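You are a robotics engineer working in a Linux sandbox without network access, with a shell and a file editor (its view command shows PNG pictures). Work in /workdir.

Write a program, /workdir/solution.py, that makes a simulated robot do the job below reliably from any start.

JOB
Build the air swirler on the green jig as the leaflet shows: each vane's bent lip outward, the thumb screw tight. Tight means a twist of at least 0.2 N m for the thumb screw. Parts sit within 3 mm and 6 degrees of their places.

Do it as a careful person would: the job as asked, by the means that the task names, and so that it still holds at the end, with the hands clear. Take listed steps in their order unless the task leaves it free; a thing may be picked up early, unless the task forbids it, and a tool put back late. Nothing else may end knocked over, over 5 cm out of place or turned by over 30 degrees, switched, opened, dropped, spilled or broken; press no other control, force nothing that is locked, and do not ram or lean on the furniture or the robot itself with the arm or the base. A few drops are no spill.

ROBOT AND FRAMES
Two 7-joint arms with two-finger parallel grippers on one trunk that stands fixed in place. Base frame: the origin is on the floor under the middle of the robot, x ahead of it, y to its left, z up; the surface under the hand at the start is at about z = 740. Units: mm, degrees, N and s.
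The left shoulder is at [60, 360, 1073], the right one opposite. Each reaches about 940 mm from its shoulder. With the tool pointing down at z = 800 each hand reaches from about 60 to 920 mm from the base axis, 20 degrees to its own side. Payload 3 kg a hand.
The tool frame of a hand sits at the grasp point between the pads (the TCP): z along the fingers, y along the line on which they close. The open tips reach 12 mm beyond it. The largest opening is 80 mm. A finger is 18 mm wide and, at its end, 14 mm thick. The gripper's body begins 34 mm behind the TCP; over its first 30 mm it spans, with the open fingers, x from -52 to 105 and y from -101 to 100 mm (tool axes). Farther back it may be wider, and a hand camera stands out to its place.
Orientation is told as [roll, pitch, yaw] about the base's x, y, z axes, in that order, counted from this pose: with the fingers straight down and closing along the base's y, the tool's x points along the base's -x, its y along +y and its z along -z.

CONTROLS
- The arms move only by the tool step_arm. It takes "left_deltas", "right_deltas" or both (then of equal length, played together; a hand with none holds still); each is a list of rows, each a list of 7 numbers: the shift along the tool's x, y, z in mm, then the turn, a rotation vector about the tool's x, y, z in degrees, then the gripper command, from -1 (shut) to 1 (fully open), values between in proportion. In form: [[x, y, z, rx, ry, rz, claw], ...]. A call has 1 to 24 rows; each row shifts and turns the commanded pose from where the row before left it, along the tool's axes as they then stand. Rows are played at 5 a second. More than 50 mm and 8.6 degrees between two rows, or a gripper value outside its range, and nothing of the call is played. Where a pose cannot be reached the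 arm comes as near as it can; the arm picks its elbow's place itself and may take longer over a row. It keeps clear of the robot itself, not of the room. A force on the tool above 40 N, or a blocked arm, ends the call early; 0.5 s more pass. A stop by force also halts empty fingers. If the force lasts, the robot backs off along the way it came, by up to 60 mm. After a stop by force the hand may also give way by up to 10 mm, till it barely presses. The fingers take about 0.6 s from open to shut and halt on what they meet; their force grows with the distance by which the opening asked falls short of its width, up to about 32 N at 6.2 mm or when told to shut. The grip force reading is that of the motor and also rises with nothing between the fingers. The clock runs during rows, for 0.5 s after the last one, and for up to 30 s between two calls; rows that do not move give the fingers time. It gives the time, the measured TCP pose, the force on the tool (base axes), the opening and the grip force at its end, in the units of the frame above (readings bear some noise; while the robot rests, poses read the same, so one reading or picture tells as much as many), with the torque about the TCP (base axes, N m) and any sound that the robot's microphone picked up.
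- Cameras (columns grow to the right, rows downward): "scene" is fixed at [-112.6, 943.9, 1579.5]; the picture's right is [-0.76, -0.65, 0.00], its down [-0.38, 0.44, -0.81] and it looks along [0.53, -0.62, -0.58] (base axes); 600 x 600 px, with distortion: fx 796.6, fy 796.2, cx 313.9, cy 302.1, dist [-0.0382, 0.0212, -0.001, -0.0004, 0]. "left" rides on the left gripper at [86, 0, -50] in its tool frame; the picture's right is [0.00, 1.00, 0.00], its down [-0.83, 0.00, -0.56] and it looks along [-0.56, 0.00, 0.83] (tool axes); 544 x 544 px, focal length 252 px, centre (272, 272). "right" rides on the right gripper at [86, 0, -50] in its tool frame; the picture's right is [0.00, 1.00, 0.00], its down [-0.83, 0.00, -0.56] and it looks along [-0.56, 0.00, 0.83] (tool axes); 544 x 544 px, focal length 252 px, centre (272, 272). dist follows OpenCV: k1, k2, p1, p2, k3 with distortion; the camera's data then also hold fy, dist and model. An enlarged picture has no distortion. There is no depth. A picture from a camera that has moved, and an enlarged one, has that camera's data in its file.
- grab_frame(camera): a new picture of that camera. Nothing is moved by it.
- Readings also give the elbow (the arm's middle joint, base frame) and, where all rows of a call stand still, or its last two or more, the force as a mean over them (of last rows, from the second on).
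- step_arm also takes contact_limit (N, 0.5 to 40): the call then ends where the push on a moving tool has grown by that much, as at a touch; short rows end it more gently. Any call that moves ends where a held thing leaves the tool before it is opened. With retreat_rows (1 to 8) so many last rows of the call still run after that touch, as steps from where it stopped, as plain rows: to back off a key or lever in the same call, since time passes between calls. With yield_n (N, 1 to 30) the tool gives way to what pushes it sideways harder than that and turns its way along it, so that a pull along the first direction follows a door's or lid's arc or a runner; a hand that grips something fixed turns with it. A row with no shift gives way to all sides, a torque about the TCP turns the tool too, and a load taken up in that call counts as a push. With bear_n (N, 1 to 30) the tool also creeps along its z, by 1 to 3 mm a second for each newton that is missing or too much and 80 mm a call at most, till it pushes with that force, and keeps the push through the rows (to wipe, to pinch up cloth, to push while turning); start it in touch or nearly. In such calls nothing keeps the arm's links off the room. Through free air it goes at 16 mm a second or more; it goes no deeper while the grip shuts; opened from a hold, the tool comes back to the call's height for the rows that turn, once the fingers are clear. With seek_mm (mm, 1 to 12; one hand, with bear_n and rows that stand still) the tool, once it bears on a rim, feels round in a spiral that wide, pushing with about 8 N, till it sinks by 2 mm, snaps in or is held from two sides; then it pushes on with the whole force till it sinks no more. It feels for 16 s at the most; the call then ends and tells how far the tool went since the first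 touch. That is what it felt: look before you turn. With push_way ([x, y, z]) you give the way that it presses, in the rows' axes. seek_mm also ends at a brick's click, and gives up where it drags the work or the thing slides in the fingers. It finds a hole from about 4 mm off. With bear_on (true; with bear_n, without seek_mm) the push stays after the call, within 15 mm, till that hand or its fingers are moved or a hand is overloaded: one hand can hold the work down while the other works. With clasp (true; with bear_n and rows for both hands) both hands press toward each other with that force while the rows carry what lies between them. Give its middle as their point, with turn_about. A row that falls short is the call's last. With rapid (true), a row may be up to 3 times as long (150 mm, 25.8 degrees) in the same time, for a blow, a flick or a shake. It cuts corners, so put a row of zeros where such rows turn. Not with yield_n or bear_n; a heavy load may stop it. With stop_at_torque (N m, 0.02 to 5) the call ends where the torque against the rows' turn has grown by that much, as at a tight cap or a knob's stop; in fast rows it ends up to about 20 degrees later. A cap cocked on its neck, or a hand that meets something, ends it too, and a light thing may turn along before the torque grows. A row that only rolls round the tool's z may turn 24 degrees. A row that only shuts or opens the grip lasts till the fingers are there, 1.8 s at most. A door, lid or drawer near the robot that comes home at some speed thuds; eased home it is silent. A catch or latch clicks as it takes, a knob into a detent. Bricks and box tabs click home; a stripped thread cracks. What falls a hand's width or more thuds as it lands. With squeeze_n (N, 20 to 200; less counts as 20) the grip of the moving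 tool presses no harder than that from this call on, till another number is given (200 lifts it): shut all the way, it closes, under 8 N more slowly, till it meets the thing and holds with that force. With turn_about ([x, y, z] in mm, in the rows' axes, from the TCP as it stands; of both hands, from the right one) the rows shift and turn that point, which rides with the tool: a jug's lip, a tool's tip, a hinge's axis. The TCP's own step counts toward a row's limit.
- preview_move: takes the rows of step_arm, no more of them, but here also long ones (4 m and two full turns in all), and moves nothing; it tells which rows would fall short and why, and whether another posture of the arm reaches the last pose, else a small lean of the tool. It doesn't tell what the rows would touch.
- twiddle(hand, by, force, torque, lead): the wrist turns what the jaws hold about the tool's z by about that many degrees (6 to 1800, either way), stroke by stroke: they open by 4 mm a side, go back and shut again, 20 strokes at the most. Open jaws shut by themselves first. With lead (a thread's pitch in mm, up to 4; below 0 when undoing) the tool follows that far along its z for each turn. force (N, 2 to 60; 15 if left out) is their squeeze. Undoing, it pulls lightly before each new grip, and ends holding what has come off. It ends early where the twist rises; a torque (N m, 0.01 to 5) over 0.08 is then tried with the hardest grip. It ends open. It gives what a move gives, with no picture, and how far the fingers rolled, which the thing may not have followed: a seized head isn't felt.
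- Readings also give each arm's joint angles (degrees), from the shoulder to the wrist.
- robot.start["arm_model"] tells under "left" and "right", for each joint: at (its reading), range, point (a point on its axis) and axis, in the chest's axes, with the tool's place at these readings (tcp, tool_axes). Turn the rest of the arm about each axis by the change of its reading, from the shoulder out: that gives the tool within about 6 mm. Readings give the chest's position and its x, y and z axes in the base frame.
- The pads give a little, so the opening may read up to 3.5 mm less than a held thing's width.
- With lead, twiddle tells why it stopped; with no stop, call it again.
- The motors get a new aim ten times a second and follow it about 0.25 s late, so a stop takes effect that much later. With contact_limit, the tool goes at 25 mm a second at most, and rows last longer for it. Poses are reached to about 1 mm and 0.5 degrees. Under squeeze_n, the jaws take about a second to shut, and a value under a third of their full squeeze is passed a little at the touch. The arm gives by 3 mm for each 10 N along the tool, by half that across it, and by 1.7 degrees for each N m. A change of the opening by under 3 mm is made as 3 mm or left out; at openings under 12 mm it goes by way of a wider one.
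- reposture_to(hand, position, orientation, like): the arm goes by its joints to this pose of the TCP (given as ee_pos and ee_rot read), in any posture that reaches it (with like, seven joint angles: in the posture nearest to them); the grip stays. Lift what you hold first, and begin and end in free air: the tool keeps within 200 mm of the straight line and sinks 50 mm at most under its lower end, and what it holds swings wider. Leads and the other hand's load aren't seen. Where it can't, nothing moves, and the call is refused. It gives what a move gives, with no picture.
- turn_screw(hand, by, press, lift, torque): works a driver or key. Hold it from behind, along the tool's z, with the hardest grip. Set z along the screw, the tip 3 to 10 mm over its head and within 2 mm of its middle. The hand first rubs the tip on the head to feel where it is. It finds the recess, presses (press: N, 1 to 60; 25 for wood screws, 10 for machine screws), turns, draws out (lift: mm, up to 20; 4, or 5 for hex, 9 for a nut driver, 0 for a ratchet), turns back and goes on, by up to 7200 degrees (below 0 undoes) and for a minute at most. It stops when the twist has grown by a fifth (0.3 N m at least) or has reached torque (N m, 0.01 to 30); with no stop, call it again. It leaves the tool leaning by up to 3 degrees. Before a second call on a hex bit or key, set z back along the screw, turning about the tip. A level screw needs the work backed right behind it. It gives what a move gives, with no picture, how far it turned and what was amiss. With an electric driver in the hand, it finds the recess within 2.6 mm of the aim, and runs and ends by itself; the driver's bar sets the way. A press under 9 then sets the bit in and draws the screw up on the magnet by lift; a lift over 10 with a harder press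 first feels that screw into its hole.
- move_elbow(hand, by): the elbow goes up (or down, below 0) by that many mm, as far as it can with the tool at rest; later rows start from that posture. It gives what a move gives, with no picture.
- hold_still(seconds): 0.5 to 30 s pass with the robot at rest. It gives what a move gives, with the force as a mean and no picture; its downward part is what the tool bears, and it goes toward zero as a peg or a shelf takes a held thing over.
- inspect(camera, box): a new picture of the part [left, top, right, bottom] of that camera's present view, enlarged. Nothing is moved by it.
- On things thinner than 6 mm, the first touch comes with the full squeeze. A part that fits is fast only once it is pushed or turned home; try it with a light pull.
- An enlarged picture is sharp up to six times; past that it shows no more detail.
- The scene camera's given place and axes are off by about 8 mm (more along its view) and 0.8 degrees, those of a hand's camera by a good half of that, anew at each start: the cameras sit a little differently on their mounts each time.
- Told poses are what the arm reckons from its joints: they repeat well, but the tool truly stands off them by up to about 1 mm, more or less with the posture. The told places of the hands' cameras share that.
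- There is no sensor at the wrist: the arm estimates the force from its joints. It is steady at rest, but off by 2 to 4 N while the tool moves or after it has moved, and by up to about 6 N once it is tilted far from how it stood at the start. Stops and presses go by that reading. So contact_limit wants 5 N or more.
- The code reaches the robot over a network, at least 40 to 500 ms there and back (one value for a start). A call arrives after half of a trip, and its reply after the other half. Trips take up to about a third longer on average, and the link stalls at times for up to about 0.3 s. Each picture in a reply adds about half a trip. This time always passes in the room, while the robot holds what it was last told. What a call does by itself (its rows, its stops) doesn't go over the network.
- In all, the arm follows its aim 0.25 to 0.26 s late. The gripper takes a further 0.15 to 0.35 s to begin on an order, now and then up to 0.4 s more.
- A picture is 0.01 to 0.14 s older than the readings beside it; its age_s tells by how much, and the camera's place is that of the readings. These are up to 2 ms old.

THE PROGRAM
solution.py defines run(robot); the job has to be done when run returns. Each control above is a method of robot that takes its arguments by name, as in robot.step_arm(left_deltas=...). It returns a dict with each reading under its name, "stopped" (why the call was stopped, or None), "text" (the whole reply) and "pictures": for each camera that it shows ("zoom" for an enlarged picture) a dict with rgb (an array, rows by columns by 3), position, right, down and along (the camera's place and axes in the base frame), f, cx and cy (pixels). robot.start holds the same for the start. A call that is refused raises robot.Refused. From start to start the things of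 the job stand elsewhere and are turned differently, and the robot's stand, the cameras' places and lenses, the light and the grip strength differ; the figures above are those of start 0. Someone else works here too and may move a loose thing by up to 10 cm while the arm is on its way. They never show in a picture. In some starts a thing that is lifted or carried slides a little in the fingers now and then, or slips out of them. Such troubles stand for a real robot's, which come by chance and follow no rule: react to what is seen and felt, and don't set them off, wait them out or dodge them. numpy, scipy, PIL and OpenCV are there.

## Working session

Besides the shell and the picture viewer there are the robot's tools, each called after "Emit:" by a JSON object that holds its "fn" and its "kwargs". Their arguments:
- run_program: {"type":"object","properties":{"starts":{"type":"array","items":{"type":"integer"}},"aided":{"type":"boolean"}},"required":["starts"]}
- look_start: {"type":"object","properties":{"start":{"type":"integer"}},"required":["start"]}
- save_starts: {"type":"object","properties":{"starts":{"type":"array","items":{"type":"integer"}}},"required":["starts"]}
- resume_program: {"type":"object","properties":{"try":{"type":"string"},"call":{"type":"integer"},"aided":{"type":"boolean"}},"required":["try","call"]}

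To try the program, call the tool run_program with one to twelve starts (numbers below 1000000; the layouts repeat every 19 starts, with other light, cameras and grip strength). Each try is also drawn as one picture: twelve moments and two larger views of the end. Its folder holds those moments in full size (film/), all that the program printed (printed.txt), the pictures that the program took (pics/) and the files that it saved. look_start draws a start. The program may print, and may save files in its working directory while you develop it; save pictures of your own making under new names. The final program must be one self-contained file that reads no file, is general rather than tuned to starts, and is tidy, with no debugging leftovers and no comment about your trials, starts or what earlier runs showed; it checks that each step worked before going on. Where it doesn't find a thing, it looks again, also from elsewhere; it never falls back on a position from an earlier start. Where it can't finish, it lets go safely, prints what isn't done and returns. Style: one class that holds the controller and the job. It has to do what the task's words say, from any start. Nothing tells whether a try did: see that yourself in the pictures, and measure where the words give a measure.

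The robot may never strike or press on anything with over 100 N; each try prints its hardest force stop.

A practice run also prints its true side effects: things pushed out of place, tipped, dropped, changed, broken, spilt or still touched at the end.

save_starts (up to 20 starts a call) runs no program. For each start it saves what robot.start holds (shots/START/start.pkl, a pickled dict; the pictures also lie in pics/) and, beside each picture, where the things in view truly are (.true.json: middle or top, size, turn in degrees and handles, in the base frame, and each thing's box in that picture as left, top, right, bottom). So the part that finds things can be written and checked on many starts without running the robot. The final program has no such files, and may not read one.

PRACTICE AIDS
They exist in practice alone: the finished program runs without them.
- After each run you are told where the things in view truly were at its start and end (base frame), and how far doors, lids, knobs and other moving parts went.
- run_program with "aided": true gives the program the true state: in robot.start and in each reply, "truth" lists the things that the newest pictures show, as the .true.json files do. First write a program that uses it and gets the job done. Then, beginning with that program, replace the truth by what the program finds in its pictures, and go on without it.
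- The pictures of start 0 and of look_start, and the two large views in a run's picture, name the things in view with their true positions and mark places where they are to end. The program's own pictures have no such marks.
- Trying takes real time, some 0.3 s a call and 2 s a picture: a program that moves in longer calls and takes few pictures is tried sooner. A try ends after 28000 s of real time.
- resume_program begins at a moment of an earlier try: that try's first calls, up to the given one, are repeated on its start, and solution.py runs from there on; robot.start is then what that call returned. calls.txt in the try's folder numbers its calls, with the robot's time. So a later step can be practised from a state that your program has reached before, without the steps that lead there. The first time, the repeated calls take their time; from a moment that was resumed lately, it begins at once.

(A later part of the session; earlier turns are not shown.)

Emit:
{"fn": "run_program", "kwargs": {"starts": [188,189,190,191,192,193,194,195,196,197,198,199]}}

```text
start 188: the program ran to its end; ended at 771 s after 310 calls; force stops 0; side effects: none; picture: runs/047_start188/film.png
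truly, at the start (base frame, mm): back plate middle [753.0, 236.0, 773.0], turned 46.0 degrees; swirl vane middle [533.0, -68.0, 769.0], turned 12.0 degrees; swirl vane middle [541.0, -103.0, 769.0], turned 12.0 degrees; swirl vane middle [548.0, -139.0, 769.0], turned 12.0 degrees; swirl vane middle [555.0, -174.0, 769.0], turned 12.0 degrees; swirl vane middle [563.0, -209.0, 769.0], turned 12.0 degrees; swirl vane middle [570.0, -244.0, 769.0], turned 12.0 degrees; shroud plate middle [686.0, 514.0, 747.0], turned -5.0 degrees; flame cone middle [834.0, -86.0, 750.0], turned 139.0 degrees; thumb screw middle [846.0, 50.0, 754.0], turned 49.0 degrees; vane comb middle [549.0, -160.0, 745.0], turned -78.0 degrees; screw block middle [770.0, -200.0, 754.0], turned -90.0 degrees
truly, at the end (base frame, mm): back plate middle [700.0, 70.0, 785.0], turned 29.0 degrees; swirl vane middle [659.0, 74.0, 781.0], turned -140.0 degrees; swirl vane middle [676.0, 36.0, 781.0], turned -80.0 degrees; swirl vane middle [724.0, 104.0, 781.0], turned 101.0 degrees; swirl vane middle [683.0, 107.0, 781.0], turned 160.0 degrees; swirl vane middle [741.0, 66.0, 781.0], turned 41.0 degrees; swirl vane middle [717.0, 32.0, 781.0], turned -20.0 degrees; shroud plate middle [700.0, 70.0, 806.0], turned -31.0 degrees; flame cone middle [700.0, 70.0, 824.0], turned -177.0 degrees; thumb screw middle [700.0, 70.0, 826.0], turned 84.0 degrees; screw block middle [770.0, -200.0, 754.0], turned -90.0 degrees; vane comb middle [549.0, -160.0, 745.0], turned -78.0 degrees; parts bin middle [990.0, -400.0, 800.0], turned -94.0 degrees; parts bin middle [990.0, 540.0, 800.0], turned -87.0 degrees
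Setback: the vane 1 slipped out of the fingers

start 189: the program ran to its end; ended at 661 s after 281 calls; force stops 0; side effects: none; picture: runs/047_start189/film.png
truly, at the start (base frame, mm): back plate middle [502.0, 157.0, 773.0], turned 45.0 degrees; swirl vane middle [580.0, 1.0, 769.0], turned -30.0 degrees; swirl vane middle [562.0, -30.0, 769.0], turned -30.0 degrees; swirl vane middle [544.0, -61.0, 769.0], turned -30.0 degrees; swirl vane middle [526.0, -92.0, 769.0], turned -30.0 degrees; swirl vane middle [507.0, -124.0, 769.0], turned -30.0 degrees; swirl vane middle [489.0, -155.0, 769.0], turned -30.0 degrees; shroud plate middle [655.0, 420.0, 747.0], turned -147.0 degrees; flame cone middle [832.0, 79.0, 750.0], turned -71.0 degrees; thumb screw middle [794.0, -39.0, 754.0], turned -171.0 degrees; screw block middle [770.0, -150.0, 754.0], turned -90.0 degrees; vane comb middle [530.0, -78.0, 745.0], turned -120.0 degrees; parts bin middle [990.0, -350.0, 800.0], turned -94.0 degrees
truly, at the end (base frame, mm): back plate middle [700.0, 120.0, 785.0], turned 29.0 degrees; swirl vane middle [741.0, 116.0, 781.0], turned 40.0 degrees; swirl vane middle [659.0, 124.0, 781.0], turned -140.0 degrees; swirl vane middle [717.0, 82.0, 781.0], turned -20.0 degrees; swirl vane middle [676.0, 86.0, 781.0], turned -80.0 degrees; swirl vane middle [724.0, 153.0, 781.0], turned 100.0 degrees; swirl vane middle [683.0, 157.0, 781.0], turned 161.0 degrees; shroud plate middle [700.0, 119.0, 806.0], turned 149.0 degrees; flame cone middle [700.0, 120.0, 824.0], turned 48.0 degrees; thumb screw middle [700.0, 120.0, 826.0], turned 84.0 degrees; screw block middle [770.0, -150.0, 754.0], turned -90.0 degrees; parts bin middle [990.0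, -350.0, 800.0], turned -94.0 degrees

start 190: the program ran to its end; ended at 705 s after 282 calls; force stops 0; side effects: none; picture: runs/047_start190/film.png
truly, at the start (base frame, mm): back plate middle [502.0, 136.0, 773.0], turned 143.0 degrees; swirl vane middle [482.0, -108.0, 769.0], turned 25.0 degrees; swirl vane middle [497.0, -141.0, 769.0], turned 25.0 degrees; swirl vane middle [513.0, -174.0, 769.0], turned 25.0 degrees; swirl vane middle [528.0, -206.0, 769.0], turned 25.0 degrees; swirl vane middle [543.0, -239.0, 769.0], turned 25.0 degrees; swirl vane middle [559.0, -271.0, 769.0], turned 25.0 degrees; shroud plate middle [577.0, 442.0, 747.0], turned 116.0 degrees; flame cone middle [773.0, -108.0, 750.0], turned -2.0 degrees; thumb screw middle [793.0, 106.0, 754.0], turned -111.0 degrees; swirler leaflet middle [941.0, 88.0, 873.0], turned -86.0 degrees; vane comb middle [518.0, -194.0, 745.0], turned -65.0 degrees; screw block middle [720.0, -250.0, 754.0], turned -90.0 degrees
truly, at the end (base frame, mm): back plate middle [650.0, 20.0, 785.0], turned 149.0 degrees; swirl vane middle [626.0, -13.0, 781.0], turned -80.0 degrees; swirl vane middle [674.0, 53.0, 781.0], turned 99.0 degrees; swirl vane middle [691.0, 16.0, 781.0], turned 41.0 degrees; swirl vane middle [633.0, 58.0, 781.0], turned 160.0 degrees; swirl vane middle [609.0, 24.0, 781.0], turned -140.0 degrees; swirl vane middle [667.0, -18.0, 781.0], turned -20.0 degrees; shroud plate middle [650.0, 20.0, 806.0], turned 90.0 degrees; flame cone middle [650.0, 20.0, 824.0], turned 13.0 degrees; thumb screw middle [650.0, 20.0, 826.0], turned 100.0 degrees; screw block middle [720.0, -250.0, 754.0], turned -90.0 degrees; parts bin middle [940.0, -450.0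, 800.0], turned -94.0 degrees; parts bin middle [940.0, 490.0, 800.0], turned -87.0 degrees; vane comb middle [518.0, -194.0, 745.0], turned -65.0 degrees; swirler leaflet middle [941.0, 88.0, 873.0], turned -86.0 degrees

start 191: the program ran to its end; ended at 773 s after 343 calls; force stops 0; side effects: none; picture: runs/047_start191/film.png
truly, at the start (base frame, mm): back plate middle [687.0, 299.0, 773.0], turned -76.0 degrees; swirl vane middle [548.0, -4.0, 769.0], turned -36.0 degrees; swirl vane middle [527.0, -33.0, 769.0], turned -36.0 degrees; swirl vane middle [506.0, -62.0, 769.0], turned -36.0 degrees; swirl vane middle [485.0, -91.0, 769.0], turned -36.0 degrees; swirl vane middle [464.0, -121.0, 769.0], turned -36.0 degrees; swirl vane middle [443.0, -150.0, 769.0], turned -36.0 degrees; shroud plate middle [702.0, 492.0, 747.0], turned -121.0 degrees; flame cone middle [761.0, -223.0, 750.0], turned 27.0 degrees; thumb screw middle [676.0, -84.0, 754.0], turned -96.0 degrees; screw block middle [720.0, -150.0, 754.0], turned -90.0 degrees; vane comb middle [491.0, -77.0, 745.0], turned -126.0 degrees
truly, at the end (base frame, mm): back plate middle [650.0, 120.0, 785.0], turned -90.0 degrees; swirl vane middle [691.0, 116.0, 781.0], turned 41.0 degrees; swirl vane middle [609.0, 124.0, 781.0], turned -139.0 degrees; swirl vane middle [667.0, 82.0, 781.0], turned -20.0 degrees; swirl vane middle [626.0, 86.0, 781.0], turned -80.0 degrees; swirl vane middle [674.0, 153.0, 781.0], turned 101.0 degrees; swirl vane middle [633.0, 157.0, 781.0], turned 161.0 degrees; shroud plate middle [650.0, 120.0, 806.0], turned -151.0 degrees; flame cone middle [650.0, 120.0, 824.0], turned 59.0 degrees; thumb screw middle [650.0, 120.0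, 826.0], turned 76.0 degrees; parts bin middle [940.0, -350.0, 800.0], turned -94.0 degrees; screw block middle [719.0, -149.0, 754.0], turned -89.0 degrees; parts bin middle [940.0, 590.0, 800.0], turned -87.0 degrees
Setback: the shroud plate slipped out of the fingers
Setback: the flame cone slipped out of the fingers

start 192: the program ran to its end; ended at 707 s after 290 calls; force stops 0; side effects: none; picture: runs/047_start192/film.png
truly, at the start (base frame, mm): back plate middle [477.0, 223.0, 773.0], turned -94.0 degrees; swirl vane middle [622.0, -70.0, 769.0], turned 0.0 degrees; swirl vane middle [622.0, -106.0, 769.0], turned 0.0 degrees; swirl vane middle [622.0, -142.0, 769.0], turned 0.0 degrees; swirl vane middle [622.0, -178.0, 769.0], turned 0.0 degrees; swirl vane middle [622.0, -214.0, 769.0], turned 0.0 degrees; swirl vane middle [622.0, -250.0, 769.0], turned 0.0 degrees; shroud plate middle [671.0, 460.0, 747.0], turned 146.0 degrees; flame cone middle [537.0, 25.0, 750.0], turned 60.0 degrees; thumb screw middle [785.0, -270.0, 754.0], turned -139.0 degrees; vane comb middle [618.0, -163.0, 745.0], turned -90.0 degrees; screw block middle [770.0, -200.0, 754.0], turned -90.0 degrees; swirler leaflet middle [945.0, 125.0, 873.0], turned -79.0 degrees
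truly, at the end (base frame, mm): back plate middle [700.0, 70.0, 785.0], turned -89.0 degrees; swirl vane middle [659.0, 73.0, 781.0], turned -140.0 degrees; swirl vane middle [682.0, 107.0, 781.0], turned 160.0 degrees; swirl vane middle [741.0, 67.0, 781.0], turned 41.0 degrees; swirl vane middle [723.0, 104.0, 781.0], turned 101.0 degrees; swirl vane middle [676.0, 36.0, 781.0], turned -79.0 degrees; swirl vane middle [718.0, 32.0, 781.0], turned -20.0 degrees; shroud plate middle [700.0, 70.0, 806.0], turned 90.0 degrees; flame cone middle [700.0, 70.0, 824.0], turned 60.0 degrees; thumb screw middle [700.0, 70.0, 826.0], turned 100.0 degrees; screw block middle [770.0, -200.0, 754.0], turned -90.0 degrees; vane comb middle [618.0, -163.0, 745.0], turned -90.0 degrees; parts bin middle [990.0, -400.0, 800.0], turned -94.0 degrees; swirler leaflet middle [945.0, 125.0, 873.0], turned -79.0 degrees; parts bin middle [990.0, 540.0, 800.0], turned -87.0 degrees

start 193: the program ran to its end; ended at 803 s after 333 calls; force stops 0; side effects: none; picture: runs/047_start193/film.png
truly, at the start (base frame, mm): back plate middle [744.0, 212.0, 773.0], turned -78.0 degrees; swirl vane middle [653.0, -132.0, 769.0], turned 16.0 degrees; swirl vane middle [663.0, -167.0, 769.0], turned 16.0 degrees; swirl vane middle [673.0, -202.0, 769.0], turned 16.0 degrees; swirl vane middle [683.0, -236.0, 769.0], turned 16.0 degrees; swirl vane middle [693.0, -271.0, 769.0], turned 16.0 degrees; swirl vane middle [703.0, -305.0, 769.0], turned 16.0 degrees; shroud plate middle [781.0, 438.0, 747.0], turned 48.0 degrees; flame cone middle [610.0, 64.0, 750.0], turned 116.0 degrees; thumb screw middle [676.0, -56.0, 754.0], turned 92.0 degrees; vane comb middle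 [675.0, -223.0, 745.0], turned -74.0 degrees; screw block middle [820.0, -250.0, 754.0], turned -90.0 degrees
truly, at the end (base frame, mm): back plate middle [750.0, 20.0, 785.0], turned -90.0 degrees; swirl vane middle [774.0, 53.0, 781.0], turned 101.0 degrees; swirl vane middle [709.0, 24.0, 781.0], turned -139.0 degrees; swirl vane middle [726.0, -14.0, 781.0], turned -79.0 degrees; swirl vane middle [768.0, -18.0, 781.0], turned -20.0 degrees; swirl vane middle [733.0, 57.0, 781.0], turned 160.0 degrees; swirl vane middle [791.0, 16.0, 781.0], turned 40.0 degrees; shroud plate middle [750.0, 20.0, 806.0], turned 29.0 degrees; flame cone middle [750.0, 20.0, 824.0], turned 100.0 degrees; thumb screw middle [750.0, 20.0, 826.0], turned 105.0 degrees; vane comb middle [675.0, -223.0, 745.0], turned -74.0 degrees; screw block middle [820.0, -250.0, 754.0], turned -90.0 degrees
Setback: the shroud plate slipped out of the fingers

start 194: the program ran to its end; ended at 727 s after 329 calls; force stops 0; side effects: none; picture: runs/047_start194/film.png
truly, at the start (base frame, mm): back plate middle [594.0, 153.0, 773.0], turned 92.0 degrees; swirl vane middle [725.0, -65.0, 769.0], turned -8.0 degrees; swirl vane middle [720.0, -100.0, 769.0], turned -8.0 degrees; swirl vane middle [715.0, -136.0, 769.0], turned -8.0 degrees; swirl vane middle [710.0, -172.0, 769.0], turned -8.0 degrees; swirl vane middle [705.0, -207.0, 769.0], turned -8.0 degrees; swirl vane middle [699.0, -243.0, 769.0], turned -8.0 degrees; shroud plate middle [829.0, 415.0, 747.0], turned -124.0 degrees; flame cone middle [833.0, 243.0, 750.0], turned -128.0 degrees; thumb screw middle [910.0, -128.0, 754.0], turned -30.0 degrees; vane comb middle [708.0, -156.0, 745.0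], turned -98.0 degrees; screw block middle [870.0, -200.0, 754.0], turned -90.0 degrees
truly, at the end (base frame, mm): back plate middle [800.0, 70.0, 785.0], turned 90.0 degrees; swirl vane middle [824.0, 103.0, 781.0], turned 101.0 degrees; swirl vane middle [841.0, 66.0, 781.0], turned 40.0 degrees; swirl vane middle [758.0, 74.0, 781.0], turned -140.0 degrees; swirl vane middle [817.0, 32.0, 781.0], turned -21.0 degrees; swirl vane middle [775.0, 37.0, 781.0], turned -80.0 degrees; swirl vane middle [783.0, 107.0, 781.0], turned 161.0 degrees; shroud plate middle [800.0, 70.0, 806.0], turned -91.0 degrees; flame cone middle [800.0, 70.0, 824.0], turned -143.0 degrees; thumb screw middle [800.0, 70.0, 826.0], turned -141.0 degrees; vane comb middle [708.0, -156.0, 745.0], turned -98.0 degrees; screw block middle [870.0, -200.0, 754.0], turned -90.0 degrees
Setback: the comb is not where it was

start 195: the program ran to its end; ended at 636 s after 284 calls; force stops 0; side effects: none; picture: runs/047_start195/film.png
truly, at the start (base frame, mm): back plate middle [651.0, 219.0, 773.0], turned 165.0 degrees; swirl vane middle [592.0, -103.0, 769.0], turned 0.0 degrees; swirl vane middle [592.0, -139.0, 769.0], turned 0.0 degrees; swirl vane middle [592.0, -175.0, 769.0], turned 0.0 degrees; swirl vane middle [592.0, -211.0, 769.0], turned 0.0 degrees; swirl vane middle [592.0, -247.0, 769.0], turned 0.0 degrees; swirl vane middle [592.0, -283.0, 769.0], turned 0.0 degrees; shroud plate middle [592.0, 454.0, 747.0], turned 116.0 degrees; flame cone middle [430.0, 19.0, 750.0], turned -26.0 degrees; thumb screw middle [768.0, -294.0, 754.0], turned 139.0 degrees; swirler leaflet middle [922.0, 48.0, 873.0], turned -92.0 degrees; screw block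 middle [670.0, -250.0, 754.0], turned -90.0 degrees; vane comb middle [588.0, -196.0, 745.0], turned -90.0 degrees; parts bin middle [890.0, -450.0, 800.0], turned -94.0 degrees
truly, at the end (base frame, mm): back plate middle [600.0, 20.0, 785.0], turned 149.0 degrees; swirl vane middle [559.0, 24.0, 781.0], turned -140.0 degrees; swirl vane middle [617.0, -18.0, 781.0], turned -20.0 degrees; swirl vane middle [576.0, -14.0, 781.0], turned -80.0 degrees; swirl vane middle [624.0, 54.0, 781.0], turned 100.0 degrees; swirl vane middle [641.0, 16.0, 781.0], turned 41.0 degrees; swirl vane middle [583.0, 57.0, 781.0], turned 161.0 degrees; shroud plate middle [600.0, 20.0, 806.0], turned 89.0 degrees; flame cone middle [600.0, 20.0, 824.0], turned -12.0 degrees; thumb screw middle [600.0, 20.0, 826.0], turned 64.0 degrees; screw block middle [670.0, -250.0, 754.0], turned -90.0 degrees; parts bin middle [890.0, -450.0, 800.0], turned -94.0 degrees; parts bin middle [890.0, 490.0, 800.0], turned -87.0 degrees; vane comb middle [588.0, -196.0, 745.0], turned -90.0 degrees

start 196: the program ran to its end; ended at 927 s after 328 calls; force stops 0; side effects: none; picture: runs/047_start196/film.png
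truly, at the start (base frame, mm): back plate middle [534.0, 48.0, 773.0], turned -143.0 degrees; swirl vane middle [685.0, -115.0, 769.0], turned -27.0 degrees; swirl vane middle [669.0, -147.0, 769.0], turned -27.0 degrees; swirl vane middle [653.0, -179.0, 769.0], turned -27.0 degrees; swirl vane middle [637.0, -211.0, 769.0], turned -27.0 degrees; swirl vane middle [621.0, -243.0, 769.0], turned -27.0 degrees; swirl vane middle [604.0, -275.0, 769.0], turned -27.0 degrees; shroud plate middle [671.0, 411.0, 747.0], turned -9.0 degrees; flame cone middle [872.0, -24.0, 750.0], turned -9.0 degrees; thumb screw middle [860.0, -127.0, 754.0], turned -177.0 degrees; vane comb middle [640.0, -196.0, 745.0], turned -117.0 degrees; screw block middle [820.0, -200.0, 754.0], turned -90.0 degrees
truly, at the end (base frame, mm): back plate middle [750.0, 70.0, 785.0], turned -150.0 degrees; swirl vane middle [791.0, 66.0, 781.0], turned 40.0 degrees; swirl vane middle [774.0, 103.0, 781.0], turned 101.0 degrees; swirl vane middle [733.0, 107.0, 781.0], turned 161.0 degrees; swirl vane middle [767.0, 32.0, 781.0], turned -20.0 degrees; swirl vane middle [709.0, 74.0, 781.0], turned -139.0 degrees; swirl vane middle [726.0, 36.0, 781.0], turned -79.0 degrees; shroud plate middle [750.0, 69.0, 806.0], turned -31.0 degrees; flame cone middle [750.0, 70.0, 824.0], turned -86.0 degrees; thumb screw middle [750.0, 70.0, 826.0], turned 79.0 degrees; vane comb middle [640.0, -196.0, 745.0], turned -117.0 degrees; screw block middle [820.0, -200.0, 754.0], turned -90.0 degrees; parts bin middle [1040.0, -400.0, 800.0], turned -94.0 degrees

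start 197: the program ran to its end; ended at 621 s after 273 calls; force stops 0; side effects: none; picture: runs/047_start197/film.png
truly, at the start (base frame, mm): back plate middle [536.0, 78.0, 773.0], turned 106.0 degrees; swirl vane middle [636.0, -176.0, 769.0], turned 19.0 degrees; swirl vane middle [648.0, -210.0, 769.0], turned 19.0 degrees; swirl vane middle [660.0, -244.0, 769.0], turned 19.0 degrees; swirl vane middle [672.0, -278.0, 769.0], turned 19.0 degrees; swirl vane middle [684.0, -312.0, 769.0], turned 19.0 degrees; swirl vane middle [696.0, -346.0, 769.0], turned 19.0 degrees; shroud plate middle [734.0, 400.0, 747.0], turned -131.0 degrees; flame cone middle [836.0, 64.0, 750.0], turned 25.0 degrees; thumb screw middle [538.0, -268.0, 754.0], turned 106.0 degrees; vane comb middle [663.0, -265.0, 745.0], turned -71.0 degrees; screw block middle [770.0, -250.0, 754.0], turned -90.0 degrees
truly, at the end (base frame, mm): back plate middle [700.0, 20.0, 785.0], turned 89.0 degrees; swirl vane middle [659.0, 24.0, 781.0], turned -140.0 degrees; swirl vane middle [676.0, -13.0, 781.0], turned -80.0 degrees; swirl vane middle [741.0, 16.0, 781.0], turned 41.0 degrees; swirl vane middle [683.0, 58.0, 781.0], turned 159.0 degrees; swirl vane middle [717.0, -18.0, 781.0], turned -21.0 degrees; swirl vane middle [724.0, 53.0, 781.0], turned 100.0 degrees; shroud plate middle [701.0, 20.0, 806.0], turned -151.0 degrees; flame cone middle [700.0, 20.0, 824.0], turned 129.0 degrees; thumb screw middle [700.0, 20.0, 826.0], turned -144.0 degrees; vane comb middle [663.0, -265.0, 745.0], turned -71.0 degrees; screw block middle [770.0, -250.0, 754.0], turned -90.0 degrees; parts bin middle [990.0, -450.0, 800.0], turned -94.0 degrees; parts bin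 middle [990.0, 490.0, 800.0], turned -87.0 degrees
Setback: the comb is not where it was

start 198: the program ran to its end; ended at 645 s after 281 calls; force stops 0; side effects: none; picture: runs/047_start198/film.png
truly, at the start (base frame, mm): back plate middle [625.0, 297.0, 773.0], turned -23.0 degrees; swirl vane middle [547.0, -88.0, 769.0], turned -35.0 degrees; swirl vane middle [526.0, -117.0, 769.0], turned -35.0 degrees; swirl vane middle [505.0, -147.0, 769.0], turned -35.0 degrees; swirl vane middle [484.0, -176.0, 769.0], turned -35.0 degrees; swirl vane middle [463.0, -206.0, 769.0], turned -35.0 degrees; swirl vane middle [443.0, -235.0, 769.0], turned -35.0 degrees; shroud plate middle [630.0, 548.0, 747.0], turned -51.0 degrees; flame cone middle [539.0, 57.0, 750.0], turned 8.0 degrees; thumb screw middle [675.0, -51.0, 754.0], turned -50.0 degrees; vane comb middle [490.0, -162.0, 745.0], turned -125.0 degrees; screw block middle [720.0, -200.0, 754.0], turned -90.0 degrees
truly, at the end (base frame, mm): back plate middle [650.0, 70.0, 785.0], turned -31.0 degrees; swirl vane middle [609.0, 74.0, 781.0], turned -140.0 degrees; swirl vane middle [667.0, 32.0, 781.0], turned -20.0 degrees; swirl vane middle [626.0, 36.0, 781.0], turned -81.0 degrees; swirl vane middle [674.0, 104.0, 781.0], turned 100.0 degrees; swirl vane middle [691.0, 66.0, 781.0], turned 40.0 degrees; swirl vane middle [633.0, 107.0, 781.0], turned 160.0 degrees; shroud plate middle [650.0, 70.0, 806.0], turned -91.0 degrees; flame cone middle [650.0, 70.0, 824.0], turned -58.0 degrees; thumb screw middle [650.0, 70.0, 826.0], turned 81.0 degrees; screw block middle [720.0, -200.0, 754.0], turned -90.0 degrees; parts bin middle [940.0, -400.0, 800.0], turned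 -94.0 degrees; parts bin middle [940.0, 540.0, 800.0], turned -87.0 degrees; vane comb middle [490.0, -162.0, 745.0], turned -125.0 degrees; swirler leaflet middle [908.0, 58.0, 873.0], turned -93.0 degrees

start 199: the program ran to its end; ended at 661 s after 308 calls; force stops 0; side effects: none; picture: runs/047_start199/film.png
truly, at the start (base frame, mm): back plate middle [565.0, 100.0, 773.0], turned -61.0 degrees; swirl vane middle [737.0, -101.0, 769.0], turned 3.0 degrees; swirl vane middle [738.0, -137.0, 769.0], turned 3.0 degrees; swirl vane middle [740.0, -172.0, 769.0], turned 3.0 degrees; swirl vane middle [742.0, -208.0, 769.0], turned 3.0 degrees; swirl vane middle [743.0, -244.0, 769.0], turned 3.0 degrees; swirl vane middle [745.0, -280.0, 769.0], turned 3.0 degrees; shroud plate middle [738.0, 308.0, 747.0], turned 99.0 degrees; flame cone middle [586.0, -310.0, 750.0], turned 74.0 degrees; thumb screw middle [660.0, -370.0, 754.0], turned -25.0 degrees; vane comb middle [737.0, -193.0, 745.0], turned -87.0 degrees; screw block middle [820.0, -250.0, 754.0], turned -90.0 degrees
truly, at the end (base frame, mm): back plate middle [750.0, 20.0, 785.0], turned -91.0 degrees; swirl vane middle [774.0, 53.0, 781.0], turned 100.0 degrees; swirl vane middle [709.0, 24.0, 781.0], turned -140.0 degrees; swirl vane middle [726.0, -14.0, 781.0], turned -80.0 degrees; swirl vane middle [767.0, -18.0, 781.0], turned -20.0 degrees; swirl vane middle [791.0, 16.0, 781.0], turned 40.0 degrees; swirl vane middle [733.0, 58.0, 781.0], turned 159.0 degrees; shroud plate middle [751.0, 20.0, 806.0], turned 89.0 degrees; flame cone middle [750.0, 20.0, 824.0], turned 104.0 degrees; thumb screw middle [750.0, 20.0, 826.0], turned 114.0 degrees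; screw block middle [820.0, -250.0, 754.0], turned -90.0 degrees; vane comb middle [737.0, -195.0, 745.0], turned -87.0 degrees
Setback: the comb is not where it was
```

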